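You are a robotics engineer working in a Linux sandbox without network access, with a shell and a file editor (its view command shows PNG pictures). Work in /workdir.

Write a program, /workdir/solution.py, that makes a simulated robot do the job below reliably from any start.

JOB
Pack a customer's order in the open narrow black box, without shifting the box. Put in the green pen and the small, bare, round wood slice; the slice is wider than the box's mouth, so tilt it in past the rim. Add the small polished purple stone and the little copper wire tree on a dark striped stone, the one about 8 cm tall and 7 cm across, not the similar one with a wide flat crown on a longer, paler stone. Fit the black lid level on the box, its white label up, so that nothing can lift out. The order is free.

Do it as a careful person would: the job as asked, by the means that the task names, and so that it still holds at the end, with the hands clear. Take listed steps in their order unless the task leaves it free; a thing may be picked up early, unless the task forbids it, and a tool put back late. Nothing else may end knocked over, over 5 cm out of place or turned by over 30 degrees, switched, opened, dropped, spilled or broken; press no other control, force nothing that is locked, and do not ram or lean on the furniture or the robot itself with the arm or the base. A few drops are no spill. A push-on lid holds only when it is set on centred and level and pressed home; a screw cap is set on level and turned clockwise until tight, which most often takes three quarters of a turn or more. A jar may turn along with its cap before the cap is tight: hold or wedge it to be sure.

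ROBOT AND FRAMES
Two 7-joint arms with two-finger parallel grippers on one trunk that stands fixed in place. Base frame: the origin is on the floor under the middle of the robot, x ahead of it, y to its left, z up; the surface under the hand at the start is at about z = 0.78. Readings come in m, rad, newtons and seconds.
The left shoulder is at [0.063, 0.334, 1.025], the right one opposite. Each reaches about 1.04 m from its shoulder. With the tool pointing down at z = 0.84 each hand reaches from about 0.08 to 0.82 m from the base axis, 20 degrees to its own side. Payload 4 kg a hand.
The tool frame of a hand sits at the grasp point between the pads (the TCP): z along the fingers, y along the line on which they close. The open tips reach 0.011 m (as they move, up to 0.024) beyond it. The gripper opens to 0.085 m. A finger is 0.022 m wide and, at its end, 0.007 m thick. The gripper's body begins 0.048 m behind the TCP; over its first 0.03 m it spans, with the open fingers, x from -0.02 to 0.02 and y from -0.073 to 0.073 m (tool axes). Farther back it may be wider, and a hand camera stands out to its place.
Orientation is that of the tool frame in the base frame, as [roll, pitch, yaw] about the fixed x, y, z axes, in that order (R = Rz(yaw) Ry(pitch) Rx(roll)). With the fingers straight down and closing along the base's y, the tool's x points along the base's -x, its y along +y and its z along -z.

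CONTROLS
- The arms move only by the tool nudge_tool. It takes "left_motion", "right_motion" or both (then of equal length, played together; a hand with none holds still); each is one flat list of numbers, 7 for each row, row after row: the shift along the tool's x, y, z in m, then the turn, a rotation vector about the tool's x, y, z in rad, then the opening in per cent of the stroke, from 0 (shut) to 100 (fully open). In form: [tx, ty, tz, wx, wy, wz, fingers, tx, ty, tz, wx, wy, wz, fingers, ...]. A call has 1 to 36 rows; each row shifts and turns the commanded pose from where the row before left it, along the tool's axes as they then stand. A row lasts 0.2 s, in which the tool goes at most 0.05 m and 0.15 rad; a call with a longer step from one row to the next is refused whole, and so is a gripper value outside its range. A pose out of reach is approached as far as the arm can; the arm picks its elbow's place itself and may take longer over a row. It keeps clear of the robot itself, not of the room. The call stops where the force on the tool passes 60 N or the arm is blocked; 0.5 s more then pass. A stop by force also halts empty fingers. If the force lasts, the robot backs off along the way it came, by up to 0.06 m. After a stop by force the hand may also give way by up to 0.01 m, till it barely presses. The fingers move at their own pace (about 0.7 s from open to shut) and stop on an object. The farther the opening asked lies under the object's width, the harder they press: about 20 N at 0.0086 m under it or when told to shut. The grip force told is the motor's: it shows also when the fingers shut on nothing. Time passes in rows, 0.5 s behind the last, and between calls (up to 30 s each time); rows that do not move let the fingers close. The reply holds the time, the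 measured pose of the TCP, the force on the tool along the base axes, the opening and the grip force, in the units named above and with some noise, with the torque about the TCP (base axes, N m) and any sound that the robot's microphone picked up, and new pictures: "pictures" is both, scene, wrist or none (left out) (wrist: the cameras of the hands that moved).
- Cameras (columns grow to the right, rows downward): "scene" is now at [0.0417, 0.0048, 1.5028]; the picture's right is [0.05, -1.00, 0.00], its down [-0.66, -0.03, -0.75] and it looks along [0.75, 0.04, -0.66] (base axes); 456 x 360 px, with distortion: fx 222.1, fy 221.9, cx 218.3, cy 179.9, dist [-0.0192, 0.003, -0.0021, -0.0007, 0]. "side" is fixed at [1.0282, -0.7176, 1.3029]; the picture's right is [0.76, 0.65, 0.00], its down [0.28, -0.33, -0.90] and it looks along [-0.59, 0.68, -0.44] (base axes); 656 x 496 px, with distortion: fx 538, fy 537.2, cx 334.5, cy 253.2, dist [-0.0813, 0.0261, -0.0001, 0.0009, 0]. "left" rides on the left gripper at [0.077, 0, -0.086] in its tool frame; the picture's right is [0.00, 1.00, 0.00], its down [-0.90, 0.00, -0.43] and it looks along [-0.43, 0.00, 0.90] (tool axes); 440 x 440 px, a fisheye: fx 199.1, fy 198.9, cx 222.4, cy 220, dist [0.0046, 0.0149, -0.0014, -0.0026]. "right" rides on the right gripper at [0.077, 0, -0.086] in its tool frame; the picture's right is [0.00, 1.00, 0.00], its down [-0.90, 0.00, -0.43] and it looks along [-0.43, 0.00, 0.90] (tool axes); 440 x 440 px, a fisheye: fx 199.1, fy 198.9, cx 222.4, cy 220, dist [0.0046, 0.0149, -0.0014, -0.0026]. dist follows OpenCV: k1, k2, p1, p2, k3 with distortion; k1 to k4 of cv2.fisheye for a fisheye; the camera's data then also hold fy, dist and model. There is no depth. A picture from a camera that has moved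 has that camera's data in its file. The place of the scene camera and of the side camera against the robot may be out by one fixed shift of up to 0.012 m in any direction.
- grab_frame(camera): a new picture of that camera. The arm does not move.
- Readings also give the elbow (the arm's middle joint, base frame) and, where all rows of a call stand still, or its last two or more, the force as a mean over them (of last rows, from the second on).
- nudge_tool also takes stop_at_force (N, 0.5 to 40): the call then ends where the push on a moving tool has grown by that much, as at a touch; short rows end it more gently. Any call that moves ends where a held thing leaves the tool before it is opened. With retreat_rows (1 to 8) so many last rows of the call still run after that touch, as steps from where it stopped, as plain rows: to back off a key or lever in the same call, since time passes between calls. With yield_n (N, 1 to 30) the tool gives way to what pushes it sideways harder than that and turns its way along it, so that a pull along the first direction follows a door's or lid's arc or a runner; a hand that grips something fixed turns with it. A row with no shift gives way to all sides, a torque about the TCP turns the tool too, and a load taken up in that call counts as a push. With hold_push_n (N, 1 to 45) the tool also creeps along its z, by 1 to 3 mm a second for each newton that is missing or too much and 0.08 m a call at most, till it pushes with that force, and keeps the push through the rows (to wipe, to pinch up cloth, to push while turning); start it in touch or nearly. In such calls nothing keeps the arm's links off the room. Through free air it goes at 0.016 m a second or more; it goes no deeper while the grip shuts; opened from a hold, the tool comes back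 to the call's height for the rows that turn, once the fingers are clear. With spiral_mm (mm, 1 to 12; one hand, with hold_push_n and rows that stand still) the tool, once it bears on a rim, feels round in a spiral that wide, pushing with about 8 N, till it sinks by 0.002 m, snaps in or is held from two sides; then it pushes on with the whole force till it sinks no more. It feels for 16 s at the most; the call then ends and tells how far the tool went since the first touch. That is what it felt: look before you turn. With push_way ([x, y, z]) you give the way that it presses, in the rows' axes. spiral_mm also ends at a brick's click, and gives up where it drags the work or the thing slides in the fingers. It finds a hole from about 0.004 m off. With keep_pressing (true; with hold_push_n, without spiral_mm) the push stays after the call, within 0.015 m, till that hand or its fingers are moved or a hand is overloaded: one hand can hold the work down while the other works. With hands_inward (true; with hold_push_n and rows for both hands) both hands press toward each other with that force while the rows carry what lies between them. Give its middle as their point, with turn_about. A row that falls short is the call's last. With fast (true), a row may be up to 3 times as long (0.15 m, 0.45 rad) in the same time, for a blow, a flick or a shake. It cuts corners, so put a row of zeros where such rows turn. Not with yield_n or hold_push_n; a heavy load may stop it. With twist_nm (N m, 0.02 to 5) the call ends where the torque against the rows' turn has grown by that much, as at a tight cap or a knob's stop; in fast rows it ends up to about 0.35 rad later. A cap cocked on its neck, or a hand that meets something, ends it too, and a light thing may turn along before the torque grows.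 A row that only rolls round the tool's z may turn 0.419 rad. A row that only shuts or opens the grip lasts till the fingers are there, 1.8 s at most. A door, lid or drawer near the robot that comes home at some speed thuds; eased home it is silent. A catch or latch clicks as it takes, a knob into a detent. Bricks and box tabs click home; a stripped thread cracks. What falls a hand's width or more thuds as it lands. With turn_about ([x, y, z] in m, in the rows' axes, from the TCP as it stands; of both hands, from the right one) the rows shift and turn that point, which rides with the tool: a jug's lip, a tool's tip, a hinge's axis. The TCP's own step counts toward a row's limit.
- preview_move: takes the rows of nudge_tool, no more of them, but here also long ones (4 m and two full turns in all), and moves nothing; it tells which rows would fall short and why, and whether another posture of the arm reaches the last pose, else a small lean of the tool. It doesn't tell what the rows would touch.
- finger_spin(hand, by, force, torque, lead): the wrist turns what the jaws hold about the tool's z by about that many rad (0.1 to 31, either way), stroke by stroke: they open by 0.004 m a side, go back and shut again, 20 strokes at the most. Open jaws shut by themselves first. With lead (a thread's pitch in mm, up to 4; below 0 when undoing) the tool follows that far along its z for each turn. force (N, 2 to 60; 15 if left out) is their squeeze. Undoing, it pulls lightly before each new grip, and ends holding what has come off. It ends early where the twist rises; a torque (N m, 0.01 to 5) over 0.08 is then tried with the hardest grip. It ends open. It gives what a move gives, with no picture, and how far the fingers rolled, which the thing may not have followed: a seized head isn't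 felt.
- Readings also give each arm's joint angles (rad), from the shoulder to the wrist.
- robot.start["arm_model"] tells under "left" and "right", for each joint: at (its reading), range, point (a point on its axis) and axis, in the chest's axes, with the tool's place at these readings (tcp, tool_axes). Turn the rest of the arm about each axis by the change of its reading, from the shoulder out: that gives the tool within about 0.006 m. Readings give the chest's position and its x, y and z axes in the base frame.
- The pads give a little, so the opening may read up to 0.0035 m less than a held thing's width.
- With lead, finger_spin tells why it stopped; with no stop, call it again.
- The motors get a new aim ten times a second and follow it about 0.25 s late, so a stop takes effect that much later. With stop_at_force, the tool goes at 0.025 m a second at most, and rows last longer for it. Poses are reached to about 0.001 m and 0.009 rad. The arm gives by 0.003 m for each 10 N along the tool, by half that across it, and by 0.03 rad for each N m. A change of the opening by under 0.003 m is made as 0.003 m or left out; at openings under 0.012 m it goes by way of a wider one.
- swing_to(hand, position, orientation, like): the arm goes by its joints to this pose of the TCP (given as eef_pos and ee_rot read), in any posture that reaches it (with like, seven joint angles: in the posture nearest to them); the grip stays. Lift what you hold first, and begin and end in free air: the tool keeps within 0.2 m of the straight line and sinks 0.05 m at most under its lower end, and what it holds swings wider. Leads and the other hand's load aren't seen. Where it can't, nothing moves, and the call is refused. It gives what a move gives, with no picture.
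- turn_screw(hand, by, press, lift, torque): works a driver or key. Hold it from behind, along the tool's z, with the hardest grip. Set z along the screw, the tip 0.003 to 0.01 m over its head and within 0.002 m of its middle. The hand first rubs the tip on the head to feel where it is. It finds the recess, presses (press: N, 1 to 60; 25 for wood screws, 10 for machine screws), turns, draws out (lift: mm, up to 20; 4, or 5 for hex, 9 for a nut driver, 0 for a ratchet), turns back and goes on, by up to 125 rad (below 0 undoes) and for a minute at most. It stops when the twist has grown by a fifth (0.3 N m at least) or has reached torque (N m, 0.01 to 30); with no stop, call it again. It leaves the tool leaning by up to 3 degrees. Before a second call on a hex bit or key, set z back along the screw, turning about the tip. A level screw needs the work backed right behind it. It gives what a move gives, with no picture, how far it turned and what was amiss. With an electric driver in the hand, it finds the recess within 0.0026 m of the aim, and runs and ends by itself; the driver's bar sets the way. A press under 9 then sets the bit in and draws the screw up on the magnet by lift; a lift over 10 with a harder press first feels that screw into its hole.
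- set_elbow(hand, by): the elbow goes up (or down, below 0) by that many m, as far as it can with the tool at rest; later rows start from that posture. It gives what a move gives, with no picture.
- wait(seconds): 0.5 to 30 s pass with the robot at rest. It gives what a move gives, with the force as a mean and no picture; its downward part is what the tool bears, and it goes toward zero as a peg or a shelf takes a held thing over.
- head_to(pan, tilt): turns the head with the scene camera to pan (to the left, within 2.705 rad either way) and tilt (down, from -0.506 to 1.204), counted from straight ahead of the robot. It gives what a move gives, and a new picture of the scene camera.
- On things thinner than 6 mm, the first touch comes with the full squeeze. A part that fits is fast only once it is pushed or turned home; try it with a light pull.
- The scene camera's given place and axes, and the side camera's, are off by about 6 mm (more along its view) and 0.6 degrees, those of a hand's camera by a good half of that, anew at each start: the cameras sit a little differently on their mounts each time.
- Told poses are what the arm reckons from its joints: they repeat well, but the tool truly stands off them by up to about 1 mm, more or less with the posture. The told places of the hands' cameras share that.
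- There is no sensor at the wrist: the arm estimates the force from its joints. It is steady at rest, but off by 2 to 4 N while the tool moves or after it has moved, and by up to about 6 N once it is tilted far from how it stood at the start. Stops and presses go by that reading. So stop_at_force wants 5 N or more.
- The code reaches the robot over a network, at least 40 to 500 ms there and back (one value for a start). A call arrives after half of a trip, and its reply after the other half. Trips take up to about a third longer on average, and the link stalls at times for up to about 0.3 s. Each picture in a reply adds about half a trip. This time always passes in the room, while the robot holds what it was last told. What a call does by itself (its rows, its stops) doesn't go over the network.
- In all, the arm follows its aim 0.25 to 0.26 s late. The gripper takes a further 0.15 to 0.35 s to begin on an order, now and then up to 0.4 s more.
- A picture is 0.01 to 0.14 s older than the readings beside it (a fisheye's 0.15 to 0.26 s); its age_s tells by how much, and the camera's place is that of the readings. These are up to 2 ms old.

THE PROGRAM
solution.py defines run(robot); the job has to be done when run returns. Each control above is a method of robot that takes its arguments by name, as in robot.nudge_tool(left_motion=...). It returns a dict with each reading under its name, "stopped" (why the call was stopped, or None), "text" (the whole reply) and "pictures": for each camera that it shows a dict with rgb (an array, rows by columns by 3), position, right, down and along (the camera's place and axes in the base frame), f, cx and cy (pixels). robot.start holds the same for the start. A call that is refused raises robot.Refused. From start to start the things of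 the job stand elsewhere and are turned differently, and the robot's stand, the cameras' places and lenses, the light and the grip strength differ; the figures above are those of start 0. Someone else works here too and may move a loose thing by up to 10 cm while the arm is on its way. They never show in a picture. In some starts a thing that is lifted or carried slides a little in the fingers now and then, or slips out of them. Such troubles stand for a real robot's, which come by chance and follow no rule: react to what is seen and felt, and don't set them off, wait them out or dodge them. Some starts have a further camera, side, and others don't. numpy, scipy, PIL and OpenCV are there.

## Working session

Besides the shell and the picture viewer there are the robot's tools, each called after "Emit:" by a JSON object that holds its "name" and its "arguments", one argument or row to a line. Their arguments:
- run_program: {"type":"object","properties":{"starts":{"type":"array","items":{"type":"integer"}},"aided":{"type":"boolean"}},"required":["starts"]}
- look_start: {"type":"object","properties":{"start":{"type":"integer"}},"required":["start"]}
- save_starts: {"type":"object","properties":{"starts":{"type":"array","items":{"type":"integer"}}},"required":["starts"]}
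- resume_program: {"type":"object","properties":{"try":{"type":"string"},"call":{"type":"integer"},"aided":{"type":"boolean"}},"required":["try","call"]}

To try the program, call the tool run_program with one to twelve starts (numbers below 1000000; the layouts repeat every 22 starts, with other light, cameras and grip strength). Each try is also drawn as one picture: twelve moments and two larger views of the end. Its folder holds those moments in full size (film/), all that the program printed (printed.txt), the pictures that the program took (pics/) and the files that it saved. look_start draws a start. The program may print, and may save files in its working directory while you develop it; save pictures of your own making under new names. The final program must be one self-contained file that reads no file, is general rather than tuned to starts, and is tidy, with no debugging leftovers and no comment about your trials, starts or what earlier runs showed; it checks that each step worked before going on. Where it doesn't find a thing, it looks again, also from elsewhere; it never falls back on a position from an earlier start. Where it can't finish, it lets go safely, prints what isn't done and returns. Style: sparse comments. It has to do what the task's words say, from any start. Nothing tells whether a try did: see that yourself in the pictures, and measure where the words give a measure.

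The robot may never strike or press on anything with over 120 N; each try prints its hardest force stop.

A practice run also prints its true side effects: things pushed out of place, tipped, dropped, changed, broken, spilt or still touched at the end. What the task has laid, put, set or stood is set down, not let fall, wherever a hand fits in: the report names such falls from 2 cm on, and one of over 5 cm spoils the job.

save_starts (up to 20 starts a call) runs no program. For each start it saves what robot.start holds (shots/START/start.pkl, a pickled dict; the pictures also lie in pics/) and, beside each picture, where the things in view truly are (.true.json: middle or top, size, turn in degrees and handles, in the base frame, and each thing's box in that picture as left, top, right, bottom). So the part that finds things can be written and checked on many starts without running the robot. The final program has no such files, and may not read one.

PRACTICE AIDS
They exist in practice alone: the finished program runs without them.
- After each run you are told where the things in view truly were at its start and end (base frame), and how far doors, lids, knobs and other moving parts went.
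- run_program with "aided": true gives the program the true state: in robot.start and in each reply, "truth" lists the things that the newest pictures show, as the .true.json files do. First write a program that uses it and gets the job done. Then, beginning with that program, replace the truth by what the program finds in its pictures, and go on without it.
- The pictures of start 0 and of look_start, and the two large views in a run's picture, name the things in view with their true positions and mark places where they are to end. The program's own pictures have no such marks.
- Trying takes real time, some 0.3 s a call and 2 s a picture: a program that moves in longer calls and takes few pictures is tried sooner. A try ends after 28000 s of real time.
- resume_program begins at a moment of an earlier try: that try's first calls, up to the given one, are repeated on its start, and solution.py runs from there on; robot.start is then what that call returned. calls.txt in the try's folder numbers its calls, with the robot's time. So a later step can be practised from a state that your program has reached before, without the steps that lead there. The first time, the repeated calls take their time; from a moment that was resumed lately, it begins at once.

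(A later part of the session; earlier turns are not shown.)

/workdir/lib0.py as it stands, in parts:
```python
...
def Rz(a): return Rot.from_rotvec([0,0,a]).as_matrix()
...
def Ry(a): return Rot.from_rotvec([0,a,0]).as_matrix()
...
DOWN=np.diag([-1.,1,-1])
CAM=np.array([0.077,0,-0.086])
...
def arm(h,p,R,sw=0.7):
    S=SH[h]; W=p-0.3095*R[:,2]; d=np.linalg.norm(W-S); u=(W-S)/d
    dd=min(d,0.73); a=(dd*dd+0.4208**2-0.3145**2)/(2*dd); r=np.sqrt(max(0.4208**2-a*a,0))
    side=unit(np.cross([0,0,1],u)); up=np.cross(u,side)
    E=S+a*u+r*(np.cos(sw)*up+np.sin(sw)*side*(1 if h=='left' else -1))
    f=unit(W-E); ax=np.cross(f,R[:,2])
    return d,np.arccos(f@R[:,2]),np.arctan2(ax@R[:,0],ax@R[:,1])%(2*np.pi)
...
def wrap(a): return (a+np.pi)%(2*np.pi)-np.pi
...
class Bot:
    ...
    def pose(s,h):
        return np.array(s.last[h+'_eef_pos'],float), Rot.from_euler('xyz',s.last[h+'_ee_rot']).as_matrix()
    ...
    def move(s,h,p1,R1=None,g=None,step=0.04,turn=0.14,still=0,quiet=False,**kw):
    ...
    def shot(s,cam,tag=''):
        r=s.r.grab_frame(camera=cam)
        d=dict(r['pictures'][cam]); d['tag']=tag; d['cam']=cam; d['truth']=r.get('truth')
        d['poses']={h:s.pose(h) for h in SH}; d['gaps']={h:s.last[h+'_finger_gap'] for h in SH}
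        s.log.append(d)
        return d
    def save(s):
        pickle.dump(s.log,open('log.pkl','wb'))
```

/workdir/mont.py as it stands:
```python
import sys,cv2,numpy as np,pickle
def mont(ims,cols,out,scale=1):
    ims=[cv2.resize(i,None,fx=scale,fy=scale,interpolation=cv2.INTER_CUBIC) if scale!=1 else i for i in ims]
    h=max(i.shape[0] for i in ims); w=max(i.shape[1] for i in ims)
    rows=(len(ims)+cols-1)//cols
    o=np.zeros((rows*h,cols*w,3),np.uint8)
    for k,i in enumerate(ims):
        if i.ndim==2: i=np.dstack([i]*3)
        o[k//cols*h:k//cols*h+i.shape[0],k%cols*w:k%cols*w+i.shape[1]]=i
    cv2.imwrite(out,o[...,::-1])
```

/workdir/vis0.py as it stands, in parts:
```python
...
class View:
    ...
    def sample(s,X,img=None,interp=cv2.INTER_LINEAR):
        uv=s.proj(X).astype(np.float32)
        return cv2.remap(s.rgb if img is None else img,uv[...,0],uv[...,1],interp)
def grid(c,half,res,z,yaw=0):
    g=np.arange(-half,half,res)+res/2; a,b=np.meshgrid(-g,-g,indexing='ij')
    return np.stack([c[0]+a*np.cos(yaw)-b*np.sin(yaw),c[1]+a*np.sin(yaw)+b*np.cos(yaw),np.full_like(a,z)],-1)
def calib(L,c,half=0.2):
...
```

View /workdir/v/a.png

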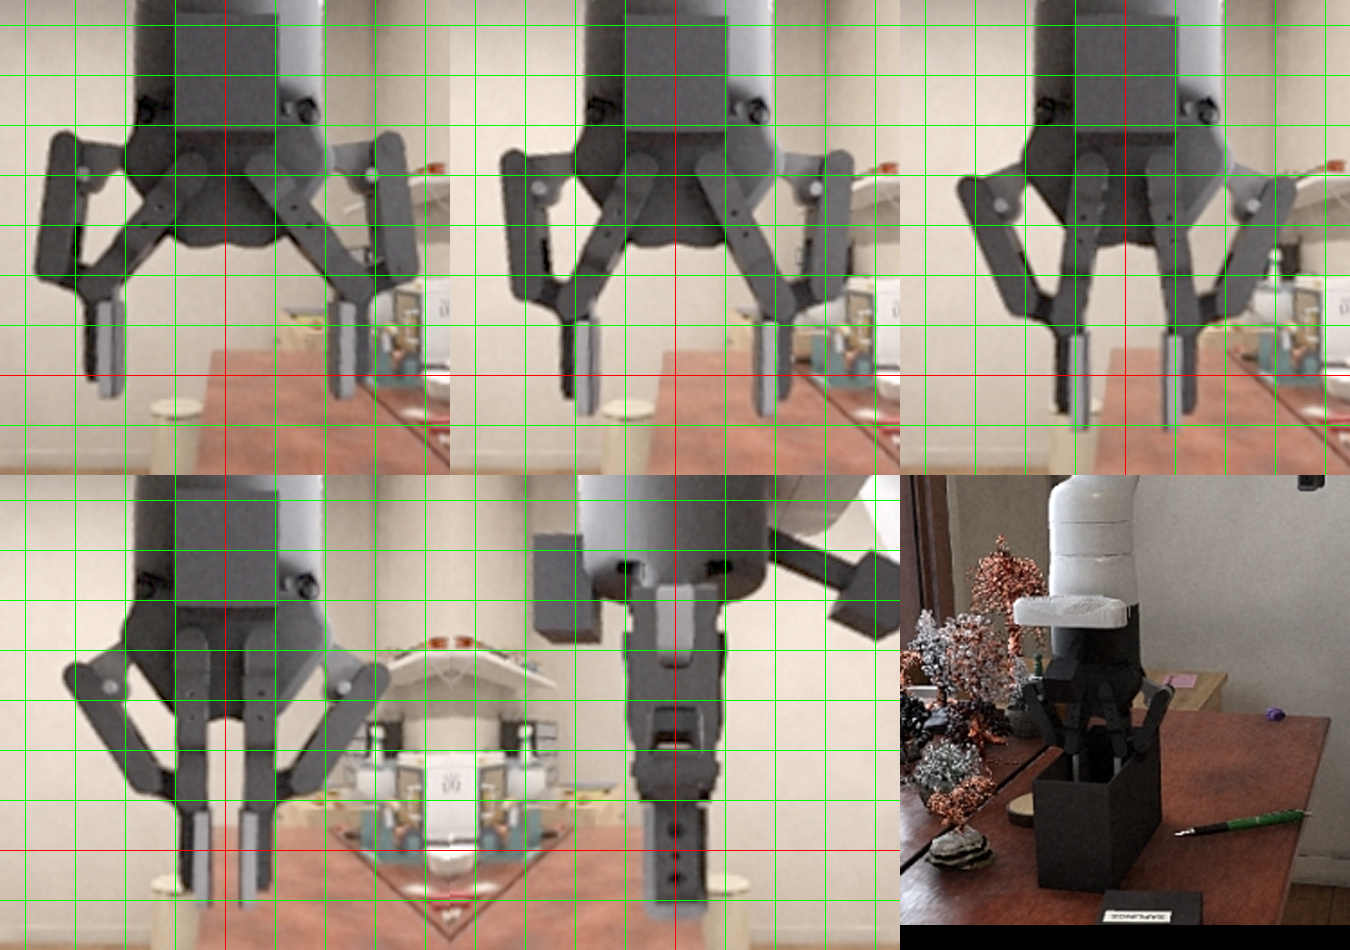

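```bash
cd /workdir; cat > prog.py <<'E'
def tipz(g): return 0.011+np.sqrt(0.0571**2-(g/2-0.005)**2)-0.043
def run(robot):
    b=Bot(robot)
    b.move('right',[0.3,-0.5,1.15],DOWN)
    h='left'
    def tree(cam=h):
        d=b.shot(cam)
        t=[t for t in d['truth'] if t['name']=='little copper tree'][0]
        return np.array(t['centre']),np.radians(t['yaw']),t['tilt']
    b.move(h,[0.6,0.05,0.95],DOWN)
    for phi,ox,oy,zt,g0 in [(102,0.005,0.003,0.055,0.03),(102,0.018,0.005,0.055,0.03),(102,-0.01,0,0.055,0.035),(102,0.005,0.003,0.066,0.03),(12,0.002,0.002,0.055,0.062),(12,0.002,0.002,0.064,0.062),(0,0.002,0.002,0.055,0.062),(25,0.002,0.002,0.055,0.062),(45,0.002,0.002,0.055,0.055),(135,0.002,0.002,0.055,0.05),(160,0.002,0.002,0.055,0.06),(70,0.002,0.002,0.055,0.04)]:
        c,yaw,_=tree()
        p=c+Rz(yaw)@[ox,oy,0]; p[2]=0.78+zt+tipz(g0)
        a=yaw+np.radians(phi)-np.pi/2
        R=min([Rz(a)@DOWN,Rz(a+np.pi)@DOWN],key=lambda R:abs(arm(h,p,R)[2]-3.6))
        b.move(h,p+[0,0,0.06],R,g=100)
        r=b.move(h,p,R,stop_at_force=6,step=0.01)
        st=r['stopped']
        r=b.move(h,p,R,g=0,still=6); g=r[h+'_finger_gap']
        c1,y1,t1=tree()
        r=b.move(h,p+[0,0,0.02],R,still=2,step=0.01)
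        c2,y2,t2=tree()
        print(phi,ox,zt,'stop' if st else '','gap',g,r[h+'_finger_gap'],r[h+'_gripper_force'],'moved',np.round(Rz(-yaw)@(c1-c)*1000),np.degrees(wrap(y1-yaw)).round(),t1,'lifted',np.round(Rz(-yaw)@(c2-c)*1000),np.degrees(wrap(y2-yaw)).round(),t2)
        b.move(h,p+[0,0,0.001],R,step=0.01)
        b.move(h,p+[0,0,0.001],R,g=100,still=4)
        b.move(h,p+[0,0,0.08],R)
    b.save()
E
cat lib0.py prog.py > solution.py
```

```text
(no output)
```

Emit:
{"name": "run_program", "arguments": {
  "starts": [12],
  "aided": true
}}

```text
start 12: the program ran to its end; ended at 149 s after 123 calls; force stops 0; side effects: none; picture: runs/006_start12/film.png
truly, at the start (base frame, m): pen middle [0.434, -0.168, 0.785], turned 17.0 degrees; black packing box middle [0.438, 0.058, 0.828], turned -133.0 degrees; small wood slice middle [0.588, -0.223, 0.787], turned 43.0 degrees; little copper tree middle [0.59, 0.043, 0.82], turned -60.0 degrees; tumbled amethyst middle [0.446, -0.283, 0.787], turned -150.0 degrees; black packing box lid middle [0.592, 0.438, 0.794], turned 90.0 degrees
truly, at the end (base frame, m): pen middle [0.434, -0.168, 0.785], turned 17.0 degrees; black packing box middle [0.438, 0.058, 0.828], turned -133.0 degrees; small wood slice middle [0.588, -0.223, 0.787], turned 43.0 degrees; little copper tree middle [0.735, 0.033, 0.82], turned -40.0 degrees; tumbled amethyst middle [0.446, -0.283, 0.787], turned -150.0 degrees; black packing box lid middle [0.592, 0.438, 0.794], turned 90.0 degrees; small bead plant middle [0.742, -0.036, 0.815], turned -91.0 degrees; flat copper tree middle [0.758, 0.139, 0.821], turned -90.0 degrees; bronze bead tree middle [0.848, 0.013, 0.82], turned -90.0 degrees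; lime bead wisteria middle [0.862, 0.106, 0.85], turned -90.0 degrees; black chip tree middle [0.826, -0.087, 0.838], turned -90.0 degrees; garnet chip tree middle [0.762, -0.141, 0.821], turned -90.0 degrees; gold wire tree middle [0.913, -0.038, 0.87], turned -90.0 degrees; trailing bead plant middle [0.753, 0.253, 0.837], turned -90.0 degrees; white bead tree middle [0.95, 0.042, 0.841], turned -90.0 degrees; mixed chip tree middle [0.86, 0.233, 0.843], turned -90.0 degrees
102 0.005 0.055  gap 0.03 0.0269 44.2 moved [1. 2. 3.] -7.0 11 lifted [-10.  12.   5.] -6.0 24
102 0.018 0.055  gap 0.03 0.026 43.9 moved [2. 2. 3.] -6.0 13 lifted [-9. 14.  7.] -5.0 28
102 -0.01 0.055  gap 0.0308 0.0216 41.8 moved [2. 3. 3.] 0.0 11 lifted [-5. 15.  4.] 20.0 37
102 0.005 0.066  gap 0.028 0.0269 44.2 moved [ 1. -1.  1.] -5.0 3 lifted [-2.  3. 14.] -6.0 8
12 0.002 0.055  gap 0.0 0.0 33.8 moved [92. 38.  0.] 6.0 0 lifted [92. 38.  0.] 6.0 0
12 0.002 0.064  gap 0.0 0.0 35.4 moved [0. 0. 0.] 0.0 0 lifted [0. 0. 0.] 0.0 0
0 0.002 0.055  gap 0.0 0.0 24.5 moved [0. 0. 0.] 0.0 0 lifted [ 0.  0. -1.] 1.0 0
25 0.002 0.055  gap 0.0 0.0 35.2 moved [ 6. -4.  0.] 6.0 0 lifted [ 6. -4.  0.] 6.0 0
45 0.002 0.055  gap 0.0 0.0 33.6 moved [-12. -11.   0.] -7.0 4 lifted [-12. -11.   0.] -7.0 3
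135 0.002 0.055  gap 0.0409 0.0409 43.7 moved [ 1. -0.  0.] 9.0 0 lifted [ 1. -0.  0.] 9.0 0
160 0.002 0.055  gap 0.0409 0.0409 43.4 moved [2. 0. 0.] 35.0 1 lifted [ 2. -1.  6.] 35.0 1
70 0.002 0.055  gap 0.0 0.0 26.9 moved [13.  3.  0.] -3.0 0 lifted [13.  3.  0.] -3.0 0
```

```bash
cd /workdir; sed -n 30,50p runs/006_start12/log.txt | cut -c1-150; python3 -c "
from mont import *
L=pickle.load(open('runs/006_start12/log.pkl','rb'))
for i in range(11,19): print([(t['centre'],t['yaw']) for t in L[i]['truth'] if t['name']=='little copper tree'])
mont([L[i]['rgb'][130:350,110:330] for i in (1,2,8,10,11,12,13,28)],4,'v/a.png',1.6)
"
```

```text
left t=63.5 err [-0.3 -0.1 -0.1] [ 0.001 -0.001  0.   ] F [0.3, 0.4, 1.4] gap 0.0851 0.0 None [ 0.4  0.9  0.1  0.7 -0.1  1.5  0.4]
left t=66.9 err [ 0.8 -0.9 -0.9] [0.002 0.004 0.002] F [-0.5, -0.5, 1.5] gap 0.0851 0.0 None [ 0.3  1.  -0.2  0.7  0.2  1.4  2.2]
left t=70.0 err [0.5 0.7 1.9] [-0.003 -0.004 -0.002] F [1.2, -0.1, 1.8] gap 0.0851 0.0 None [ 0.2  1.  -0.2  0.9  0.2  1.3  2.2]
left t=72.0 err [-0.4 -0.6 -0.8] [-0.001 -0.001 -0.   ] F [1.1, -0.2, 0.7] gap 0.0 33.8 None [ 0.2  1.  -0.2  0.9  0.2  1.3  2.2]
left t=73.7 err [-0.2 -0.1  0.4] [-0.001 -0.001 -0.   ] F [-0.7, -1.1, 0.2] gap 0.0 33.8 None [ 0.2  1.  -0.2  0.8  0.2  1.3  2.2]
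left t=74.7 err [-0.1  0.8 -0.7] [-0.001 -0.001 -0.   ] F [-0.1, -0.1, 0.4] gap 0.0 33.8 None [ 0.2  1.  -0.2  0.9  0.2  1.3  2.2]
left t=76.3 err [ 0.3 -0.3  0.1] [0.006 0.007 0.004] F [0.1, -1.0, 1.7] gap 0.0848 0.0 None [ 0.2  1.  -0.2  0.8  0.2  1.3  2.2]
left t=77.2 err [-0.  -0.8  0.2] [-0.002 -0.004  0.002] F [0.3, -0.9, -0.2] gap 0.0848 0.1 None [ 0.3  1.  -0.2  0.7  0.2  1.5  2.2]
left t=78.7 err [-27.7  30.3   4.5] [-0.003 -0.006 -0.045] F [0.3, -0.7, 1.6] gap 0.0848 0.2 None [ 0.4  1.3 -0.2  0.   0.2  1.8  2.2]
left t=79.8 err [-25.4  26.3  54.5] [ 0.    -0.008 -0.036] F [0.4, 0.2, 0.9] gap 0.0848 0.0 None [ 0.4  1.3 -0.2  0.   0.2  1.8  2.2]
left t=81.4 err [-22.4  23.   44.8] [-0.004 -0.012 -0.029] F [1.0, -1.1, 1.1] gap 0.0 35.0 None [ 0.4  1.3 -0.2  0.   0.2  1.8  2.1]
left t=82.3 err [-21.5  21.   21.8] [-0.005 -0.015 -0.029] F [1.0, -0.5, 0.7] gap 0.0 35.4 None [ 0.4  1.3 -0.2  0.   0.2  1.8  2.1]
left t=83.4 err [-19.4  18.4  33.7] [-0.005 -0.018 -0.021] F [-0.2, 0.0, 0.0] gap 0.0 35.1 None [ 0.4  1.3 -0.1  0.   0.1  1.8  2.1]
left t=84.3 err [-18.1  16.1  28.4] [-0.007 -0.02  -0.021] F [0.5, 0.0, 0.9] gap 0.0647 0.1 None [ 0.4  1.3 -0.1  0.   0.1  1.8  2.1]
left t=85.4 err [-18.   16.3 -47.6] [-0.009 -0.021 -0.021] F [0.2, -0.8, 0.0] gap 0.0851 0.1 None [ 0.4  1.3 -0.1  0.   0.1  1.8  2.1]
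left t=88.4 err [-17.5  14.  -16. ] [ 0.034 -0.018 -2.482] F [0.2, -1.2, 0.9] gap 0.0851 0.1 None [ 0.4  1.3  0.1  0.  -0.1  1.8  1.7]
left t=91.4 err [-14.7  10.5  30.6] [ 0.018 -0.029 -1.789] F [-0.6, -0.3, 0.8] gap 0.0851 0.0 None [ 0.4  1.3  0.4  0.  -0.4  1.8  1. ]
left t=94.0 err [-13.4   8.7  22.6] [ 0.012 -0.032 -1.312] F [0.2, -0.2, 4.7] gap 0.0 23.8 None [ 0.4  1.3  0.7  0.  -0.7  1.8  0.5]
left t=96.1 err [-12.1   7.6   2.7] [ 0.008 -0.038 -1.05 ] F [-0.1, 0.1, 4.3] gap 0.0 24.5 None [ 0.4  1.3  0.8  0.  -0.8  1.8  0.2]
left t=98.1 err [-11.8   6.7  21.6] [ 0.    -0.039 -0.785] F [-1.0, 0.0, 10.1] gap 0.0 23.5 None [ 0.4  1.3  1.   0.  -1.   1.8 -0. ]
left t=99.8 err [-11.    7.    7.8] [-0.005 -0.029 -0.583] F [0.3, -0.4, 0.5] gap 0.0851 0.0 None [ 0.4  1.3  1.1  0.  -1.1  1.7 -0.2]
[([0.675, 0.117, 0.834], -60.0)]
[([0.675, 0.116, 0.82], -71.0)]
[([0.741, 0.041, 0.82], -65.0)]
[([0.741, 0.041, 0.82], -65.0)]
[([0.741, 0.041, 0.82], -65.0)]
[([0.741, 0.041, 0.82], -65.0)]
[([0.741, 0.041, 0.82], -65.0)]
[([0.741, 0.041, 0.82], -65.0)]
```

View /workdir/v/a.png

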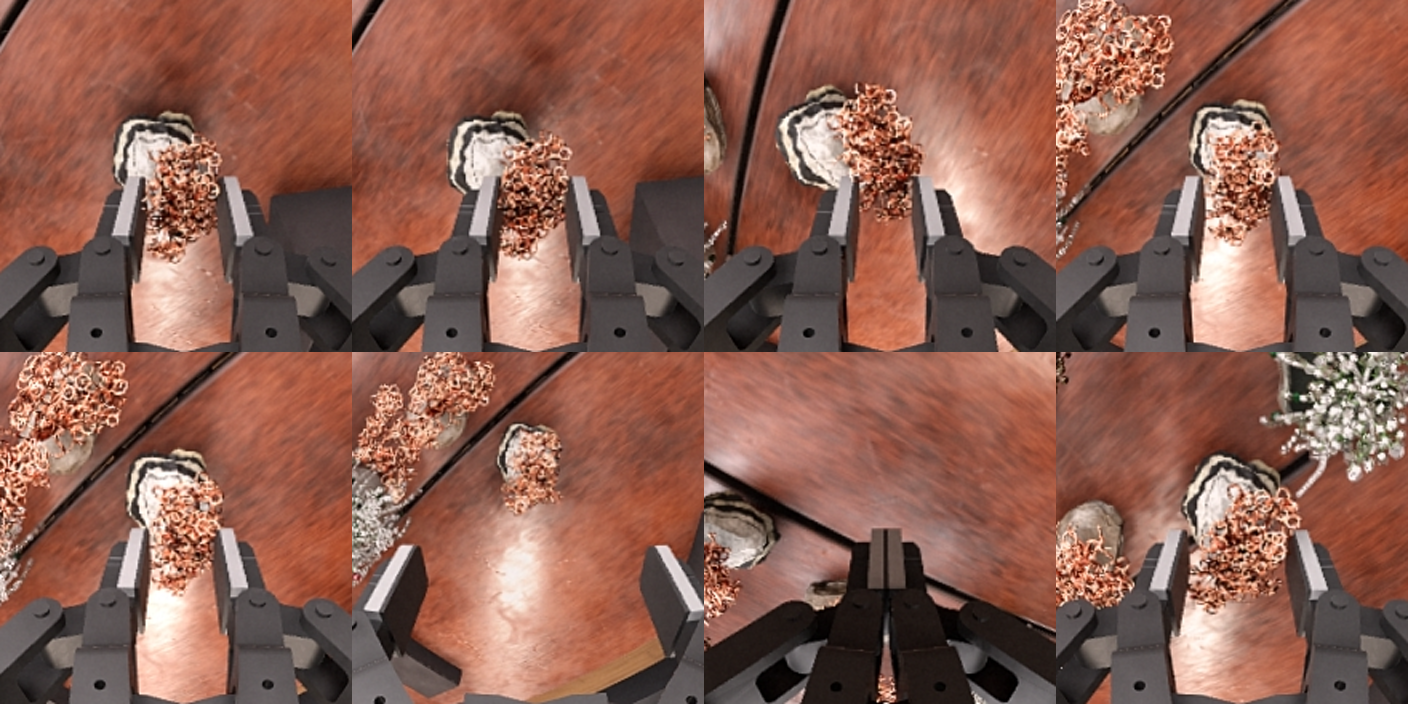

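```bash
cd /workdir; python3 - <<'E'
s=open('prog.py').read()
a=s.index('[(102,0.005'); e=s.index(']:',a)
s=s[:a]+'[(12,0.002,0.002,0.055,0.062),(12,0.002,0.002,0.045,0.062),(12,0.002,0.002,0.062,0.062),(0,0.002,0.002,0.05,0.062),(25,0.002,0.002,0.05,0.062),(45,0.002,0.002,0.05,0.055),(135,0.002,0.0,0.05,0.05),(160,0.002,0.002,0.05,0.06),(70,0.002,0.002,0.045,0.04),(102,0.0,-0.003,0.04,0.04),(102,0.022,0.005,0.05,0.03),(12,0.0,0.002,0.01,0.062),(102,-0.004,0,0.005,0.05)'+s[e:]
s=s.replace("b.move(h,[0.6,0.05,0.95],DOWN)","b.move(h,[0.55,0.2,0.95],DOWN)").replace("p+[0,0,0.06],R,g=100","[p[0],p[1],0.92],R,g=100").replace("p+[0,0,0.08]","[p[0],p[1],0.92]").replace('p+[0,0,0.02],R,still=2','p+[0,0,0.03],R,still=4')
open('prog.py','w').write(s)
E
cat lib0.py prog.py > solution.py
```

```text
(no output)
```

Emit:
{"name": "run_program", "arguments": {
  "starts": [15],
  "aided": true
}}

```text
start 15: the program ran to its end; ended at 220 s after 133 calls; force stops 2, the hardest at 68 N; side effects: none; picture: runs/007_start15/film.png
truly, at the start (base frame, m): pen middle [0.5, -0.012, 0.785], turned -167.0 degrees; black packing box middle [0.438, 0.138, 0.828], turned -169.0 degrees; small wood slice middle [0.579, -0.341, 0.787], turned -123.0 degrees; little copper tree middle [0.571, 0.213, 0.82], turned -163.0 degrees; tumbled amethyst middle [0.364, -0.263, 0.787], turned -105.0 degrees; black packing box lid middle [0.421, 0.415, 0.794], turned 73.0 degrees
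truly, at the end (base frame, m): pen middle [0.5, -0.012, 0.785], turned -167.0 degrees; black packing box middle [0.438, 0.138, 0.828], turned -169.0 degrees; small wood slice middle [0.579, -0.341, 0.787], turned -123.0 degrees; little copper tree middle [0.506, 0.218, 0.801], turned -128.0 degrees; tumbled amethyst middle [0.364, -0.263, 0.787], turned -105.0 degrees; black packing box lid middle [0.421, 0.415, 0.794], turned 73.0 degrees; flat copper tree middle [0.708, 0.189, 0.821], turned -90.0 degrees; trailing bead plant middle [0.703, 0.303, 0.837], turned -90.0 degrees; small bead plant middle [0.692, 0.014, 0.815], turned -90.0 degrees; mixed chip tree middle [0.81, 0.283, 0.843], turned -90.0 degrees; lime bead wisteria middle [0.812, 0.156, 0.85], turned -90.0 degrees; lacy copper tree middle [0.751, 0.411, 0.846], turned -90.0 degrees; bronze bead tree middle [0.798, 0.063, 0.82], turned -90.0 degrees; olive pebble tree middle [0.839, 0.384, 0.85], turned -90.0 degrees; black chip tree middle [0.776, -0.037, 0.838], turned -90.0 degrees; garnet chip tree middle [0.712, -0.091, 0.821], turned -90.0 degrees
12 0.002 0.055  gap 0.0619 0.0297 37.5 moved [-3. -1.  1.] -3.0 2 lifted [-8. -7.  4.] -12.0 19
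12 0.002 0.045  gap 0.0647 0.0647 36.9 moved [-3. -1.  0.] 0.0 0 lifted [-1. -1. 29.] 0.0 0
12 0.002 0.062  gap 0.0524 0.0224 1.8 moved [-8. -1.  3.] -3.0 8 lifted [-10.  -4.   0.] 0.0 0
0 0.002 0.05  gap 0.0664 0.0664 36.3 moved [-2. -1.  0.] 0.0 0 lifted [-2. -2. 30.] 0.0 1
25 0.002 0.05  gap 0.058 0.0577 35.1 moved [-4. -1.  1.] -7.0 4 lifted [-2.  0. 25.] -7.0 5
45 0.002 0.05  gap 0.0524 0.0283 37.1 moved [-5. -4.  1.] 3.0 6 lifted [8. 5. 3.] -14.0 37
135 0.002 0.05  gap 0.0148 0.0 30.1 moved [-24.  17.   0.] 5.0 89 lifted [10. 27. -7.] 21.0 92
160 0.002 0.05  gap 0.0 0.0 26.2 moved [0. 0. 0.] 0.0 92 lifted [0. 0. 0.] 0.0 92
70 0.002 0.045  gap 0.0 0.0 26.5 moved [-15. -25.   0.] -7.0 91 lifted [-15. -25.   0.] -6.0 92
102 0.0 0.04  gap 0.0101 0.0 27.5 moved [ 16. -29.   1.] 14.0 89 lifted [ 19. -33.   0.] 12.0 92
102 0.022 0.05  gap 0.0 0.0 27.2 moved [0. 0. 0.] 0.0 92 lifted [0. 0. 0.] 0.0 92
12 0.0 0.01  gap 0.0325 0.0328 36.8 moved [3. 4. 2.] 11.0 89 lifted [ 5.  4. 25.] 10.0 87
102 -0.004 0.005  gap 0.0731 0.0731 36.5 moved [ 5. -2.  0.] 12.0 91 lifted [ 5. -2. 29.] 12.0 92
```

```bash
cd /workdir; cat > prog.py <<'E'
def tipz(g): return 0.011+np.sqrt(0.0571**2-(g/2-0.005)**2)-0.043
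def run(robot):
    b=Bot(robot)
    T={t['name']:t for t in robot.start['truth']}
    b.move('right',[0.3,-0.5,1.15],DOWN)
    c=np.array(T['little copper tree']['centre'])
    h='left'
    for dx,dy,z,t,yw in [(-0.12,0,1.02,0.3,0.3),(-0.1,0.08,1.02,0.3,0.5),(-0.1,-0.08,1.02,0.4,0.3),(-0.03,0.04,1.0,0.45,0.3),(-0.03,-0.04,1.0,0.5,0.3),(-0.01,0,1.0,0.5,0.3),(-0.16,0,0.96,0.4,0.3)]:
        R=Rz(-0.35)@Ry(-t)@Rz(0.35+yw)@DOWN
        p=np.array([c[0]+dx,c[1]+dy,z])-R@CAM
        b.move(h,p,R,still=1); b.shot(h)
    # lengthwise grip
    R=Ry(-0.2)@Rz(np.radians(6))@DOWN
    yaw=np.radians(T['little copper tree']['yaw'])
    g=c+Rz(yaw)@[0.004,0.003,0]; g[2]=0.78+0.05
    p=g-R[:,2]*0.016
    b.move(h,p+[0,0,0.06],R,g=90,still=2); b.shot(h)
    r=b.move(h,p,R,stop_at_force=6,step=0.005); print(r['stopped'],r['left_eef_pos'],p); b.shot(h); b.shot('side')
    if not r['stopped']:
        r=b.move(h,p,R,g=60,still=5); print(r['left_finger_gap'])
        r=b.move(h,p+[-0.03,0,0.03],R,step=0.01); b.shot(h)
        r=b.move(h,p+[-0.08,0,0.1],R,step=0.01); d=b.shot(h);print(r['left_finger_gap']); b.shot('side')
    b.save()
E
cat lib0.py prog.py > solution.py
```

```text
(no output)
```

Emit:
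{"name": "run_program", "arguments": {
  "starts": [8],
  "aided": true
}}

```text
start 8: the program ran to its end; ended at 28 s after 21 calls; force stops 0; side effects: tree umbrella is still touched; picture: runs/008_start8/film.png
truly, at the start (base frame, m): pen middle [0.619, -0.201, 0.785], turned 10.0 degrees; black packing box middle [0.432, 0.096, 0.828], turned -6.0 degrees; small wood slice middle [0.558, -0.05, 0.787], turned 26.0 degrees; little copper tree middle [0.761, 0.096, 0.82], turned -90.0 degrees; tumbled amethyst middle [0.442, -0.042, 0.787], turned 78.0 degrees; black packing box lid middle [0.455, 0.378, 0.794], turned 84.0 degrees
truly, at the end (base frame, m): pen middle [0.619, -0.201, 0.785], turned 10.0 degrees; black packing box middle [0.432, 0.096, 0.828], turned -6.0 degrees; small wood slice middle [0.558, -0.05, 0.787], turned 26.0 degrees; little copper tree middle [0.761, 0.096, 0.82], turned -90.0 degrees; tumbled amethyst middle [0.442, -0.042, 0.787], turned 78.0 degrees; black packing box lid middle [0.455, 0.378, 0.794], turned 84.0 degrees; small bead plant middle [0.742, 0.014, 0.815], turned -90.0 degrees; bronze bead tree middle [0.848, 0.063, 0.82], turned -90.0 degrees; flat copper tree middle [0.759, 0.189, 0.821], turned -90.0 degrees; lime bead wisteria middle [0.862, 0.156, 0.85], turned -90.0 degrees; black chip tree middle [0.826, -0.037, 0.838], turned -90.0 degrees; gold wire tree middle [0.913, 0.012, 0.87], turned -90.0 degrees; white bead tree middle [0.95, 0.092, 0.841], turned -90.0 degrees; garnet chip tree middle [0.762, -0.091, 0.821], turned -90.0 degrees; mixed chip tree middle [0.86, 0.283, 0.843], turned -90.0 degrees; trailing bead plant middle [0.753, 0.303, 0.837], turned -90.0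 degrees
stopped in row 12 (left hand): the force on the tool changed by as much as was asked; the commanded pose now lies on the row's line, as far along as the tool got [0.7605, 0.0916, 0.8576] [0.76082129 0.092      0.84568107]
```

```bash
cd /workdir; cat > t6.py <<'E'
from vis0 import *
L=pickle.load(open('runs/008_start8/log.pkl','rb'))
c=(0.761,0.096)
V,cal=calib(L[:7],(0.66,0.096))
ims=[]
for v in (V[0],V[3],V[4],V[5]):
    im=v.sample(grid(c,0.11,0.0005,0.84),interp=cv2.INTER_CUBIC).copy()
    for t in range(-100,101,20):
        cv2.line(im,(220+2*t,0),(220+2*t,8),(0,255,0)); cv2.line(im,(0,220+2*t),(8,220+2*t),(0,255,0))
    cv2.drawMarker(im,(220,220),(0,255,0))
    ims.append(im)
ims.append(cv2.resize(L[6]['rgb'][80:300,110:330][::-1,::-1],(440,440),interpolation=cv2.INTER_CUBIC))
ims.append(cv2.resize(L[8]['rgb'][130:350,110:330][::-1,::-1],(440,440),interpolation=cv2.INTER_CUBIC))
mont(ims,3,'v/a.png')
E
python3 t6.py
```

```text
cal [  6.17   0.48  -2.89  -5.58   2.95 -10.2 ] 666 0.37
```

View /workdir/v/a.png

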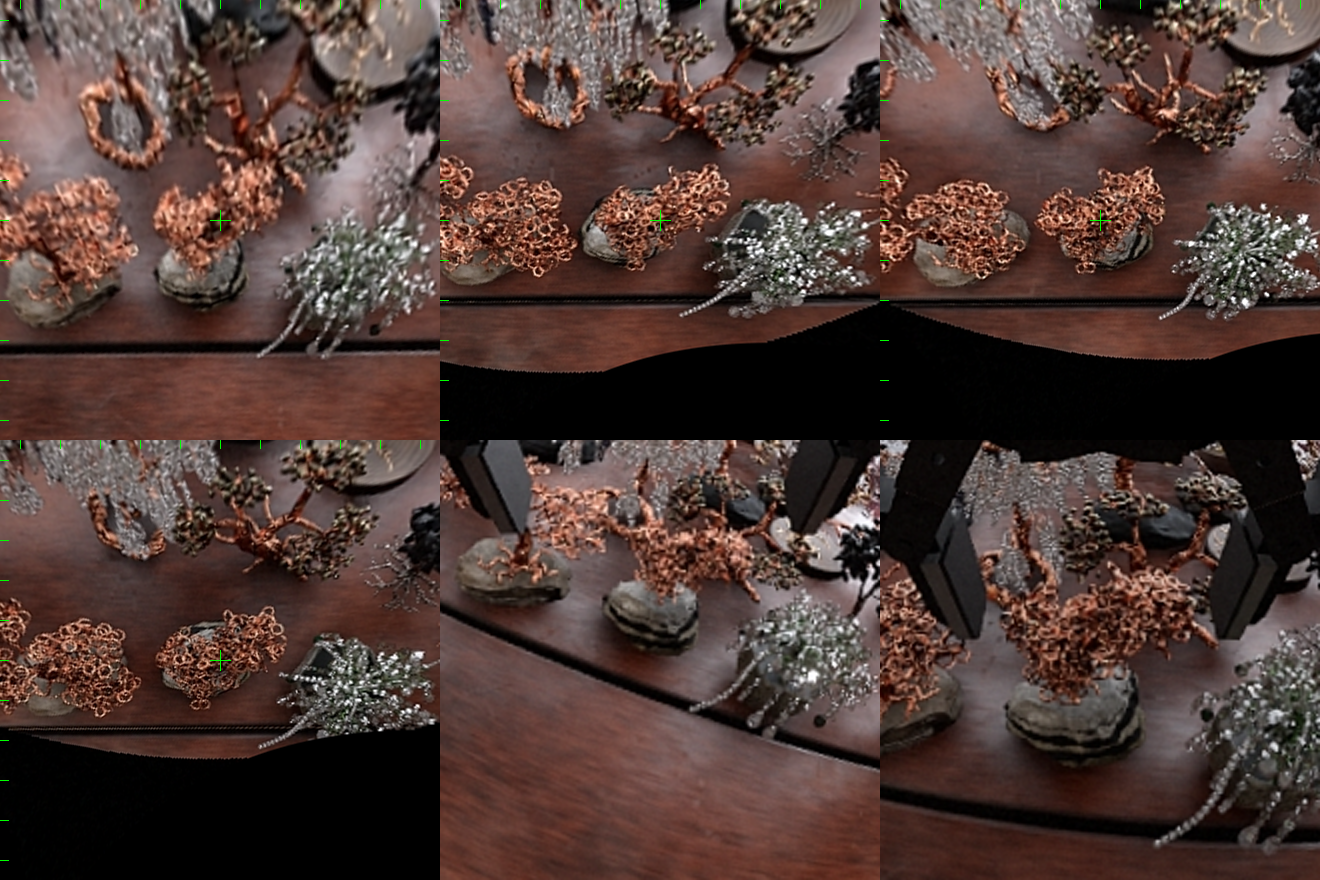

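```bash
cd /workdir; cat > prog.py <<'E'
def tipz(g): return 0.011+np.sqrt(0.0571**2-(g/2-0.005)**2)-0.043
def run(robot):
    b=Bot(robot)
    b.move('right',[0.3,-0.5,1.15],DOWN)
    h='left'
    def tree(cam=h):
        d=b.shot(cam)
        t=[t for t in d['truth'] if t['name']=='little copper tree'][0]
        return np.array(t['centre']),np.radians(t['yaw']),t['tilt']
    b.move(h,[0.58,0.18,0.95],DOWN)
    for phi,ox,oy,zt,g0,tl in [(6,0.0,0.002,0.045,0.065,0),(6,0.0,0.002,0.05,0.065,0),(-8,0.0,0.002,0.047,0.065,0),(102,-0.004,-0.003,0.038,0.045,0),(102,-0.004,-0.003,0.038,0.045,12),(92,-0.004,-0.003,0.038,0.045,0),(112,-0.004,-0.003,0.038,0.045,0),(102,0.004,-0.003,0.038,0.045,0),(102,-0.012,-0.003,0.038,0.045,0),(102,-0.004,-0.003,0.038,0.045,22),(102,-0.004,-0.003,0.045,0.045,12)]:
        c,yaw,t=tree()
        if t>30: break
        g=c+Rz(yaw)@[ox,oy,0]; g[2]=0.78+zt
        a=yaw+np.radians(phi)-np.pi/2
        Tl=Rot.from_rotvec(Rz(a)@[np.radians(tl),0,0]).as_matrix()
        R=min([Tl@Rz(a)@DOWN,Tl@Rz(a+np.pi)@DOWN],key=lambda R:abs(arm(h,g,R)[2]-3.6))
        p=g+[0,0,0.012]-R[:,2]*(tipz(g0)-0.012)
        b.move(h,p+[0,0,0.06],R,g=100)
        r=b.move(h,p,R,stop_at_force=6,step=0.01)
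        st=r['stopped']
        r=b.move(h,p,R,g=(g0-0.012)/0.000852,still=6); g=r[h+'_finger_gap']
        c1,y1,t1=tree()
        r=b.move(h,p+[0,0,0.02],R,still=10,step=0.01)
        c2,y2,t2=tree()
        print(phi,ox,zt,tl,'stop' if st else '','gap',g,r[h+'_finger_gap'],r[h+'_gripper_force'],'moved',np.round(Rz(-yaw)@(c1-c)*1000),np.degrees(wrap(y1-yaw)).round(),t1,'lifted',np.round(Rz(-yaw)@(c2-c)*1000),np.degrees(wrap(y2-yaw)).round(),t2)
        b.move(h,p+[0,0,0.001],R,step=0.01,stop_at_force=5)
        b.move(h,b.pose(h)[0],R,g=100,still=4)
        b.move(h,p+[0,0,0.08],R)
    b.save()
E
cat lib0.py prog.py > solution.py
```

```text
(no output)
```

Emit:
{"name": "run_program", "arguments": {
  "starts": [13],
  "aided": true
}}

```text
start 13: the program ran to its end; ended at 176 s after 113 calls; force stops 0; side effects: none; picture: runs/009_start13/film.png
truly, at the start (base frame, m): pen middle [0.427, -0.39, 0.785], turned -83.0 degrees; black packing box middle [0.586, -0.017, 0.828], turned 79.0 degrees; small wood slice middle [0.442, -0.237, 0.787], turned -23.0 degrees; little copper tree middle [0.617, 0.182, 0.82], turned 29.0 degrees; tumbled amethyst middle [0.62, -0.319, 0.787], turned 75.0 degrees; black packing box lid middle [0.416, 0.251, 0.794], turned 176.0 degrees; jade carving middle [0.77, -0.408, 0.854], turned -90.0 degrees; bead lavender pot middle [0.757, -0.327, 0.833], turned -90.0 degrees; amber chip tree middle [0.794, -0.269, 0.862], turned -90.0 degrees; garnet chip tree middle [0.762, -0.191, 0.821], turned -90.0 degrees; white pitted pebble middle [0.768, -0.409, 0.822], turned -90.0 degrees
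truly, at the end (base frame, m): pen middle [0.427, -0.39, 0.785], turned -83.0 degrees; black packing box middle [0.586, -0.017, 0.828], turned 79.0 degrees; small wood slice middle [0.442, -0.237, 0.787], turned -23.0 degrees; little copper tree middle [0.606, 0.184, 0.82], turned 6.0 degrees; tumbled amethyst middle [0.62, -0.319, 0.787], turned 75.0 degrees; black packing box lid middle [0.416, 0.251, 0.794], turned 176.0 degrees; trailing bead plant middle [0.753, 0.203, 0.837], turned -90.0 degrees; flat copper tree middle [0.758, 0.089, 0.821], turned -90.0 degrees; lacy copper tree middle [0.801, 0.311, 0.846], turned -90.0 degrees; mixed chip tree middle [0.86, 0.183, 0.843], turned -90.0 degrees; lime bead wisteria middle [0.862, 0.056, 0.85], turned -90.0 degrees; olive pebble tree middle [0.889, 0.284, 0.85], turned -90.0 degrees; small bead plant middle [0.742, -0.086, 0.815], turned -90.0 degrees; bronze bead tree middle [0.848, -0.037, 0.82], turned -90.0 degrees; bare wire tree middle [0.959, 0.14, 0.881], turned -90.0 degrees; black chip tree middle [0.826, -0.137, 0.838], turned -90.0 degrees
6 0.0 0.045 0  gap 0.0661 0.0661 34.5 moved [-3. -1.  0.] 0.0 0 lifted [-3. -1. 18.] -1.0 0
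6 0.0 0.05 0  gap 0.0661 0.0661 35.0 moved [-3. -1.  0.] 0.0 0 lifted [-2.  0. 20.] 0.0 1
-8 0.0 0.047 0  gap 0.0652 0.0652 35.0 moved [-2.  0.  0.] 1.0 0 lifted [-3.  1. 17.] 1.0 1
102 -0.004 0.038 0  gap 0.0448 0.0448 34.7 moved [0. 2. 0.] -2.0 1 lifted [ 1.  2. 19.] -2.0 1
102 -0.004 0.038 12  gap 0.0448 0.0448 34.8 moved [0. 1. 0.] 0.0 2 lifted [-1.  0. 19.] 0.0 2
92 -0.004 0.038 0  gap 0.0448 0.0448 34.6 moved [1. 4. 0.] -3.0 0 lifted [ 2.  4. 19.] -3.0 1
112 -0.004 0.038 0  gap 0.0403 0.0403 27.6 moved [-1. -2.  0.] -8.0 1 lifted [-1. -0. 18.] -8.0 1
102 0.004 0.038 0  gap 0.0367 0.0367 20.7 moved [-2. -2.  0.] -8.0 0 lifted [-1. -2. 20.] -9.0 0
102 -0.012 0.038 0  gap 0.0451 0.0451 34.6 moved [-1.  3.  0.] -1.0 2 lifted [-0.  4. 17.] -1.0 2
102 -0.004 0.038 22  gap 0.0437 0.0437 31.5 moved [0. 0. 0.] -1.0 1 lifted [ 0.  0. 18.] -1.0 1
102 -0.004 0.045 12  gap 0.0451 0.0451 34.7 moved [0. 1. 0.] -1.0 1 lifted [-1.  3. 19.] -1.0 1
```

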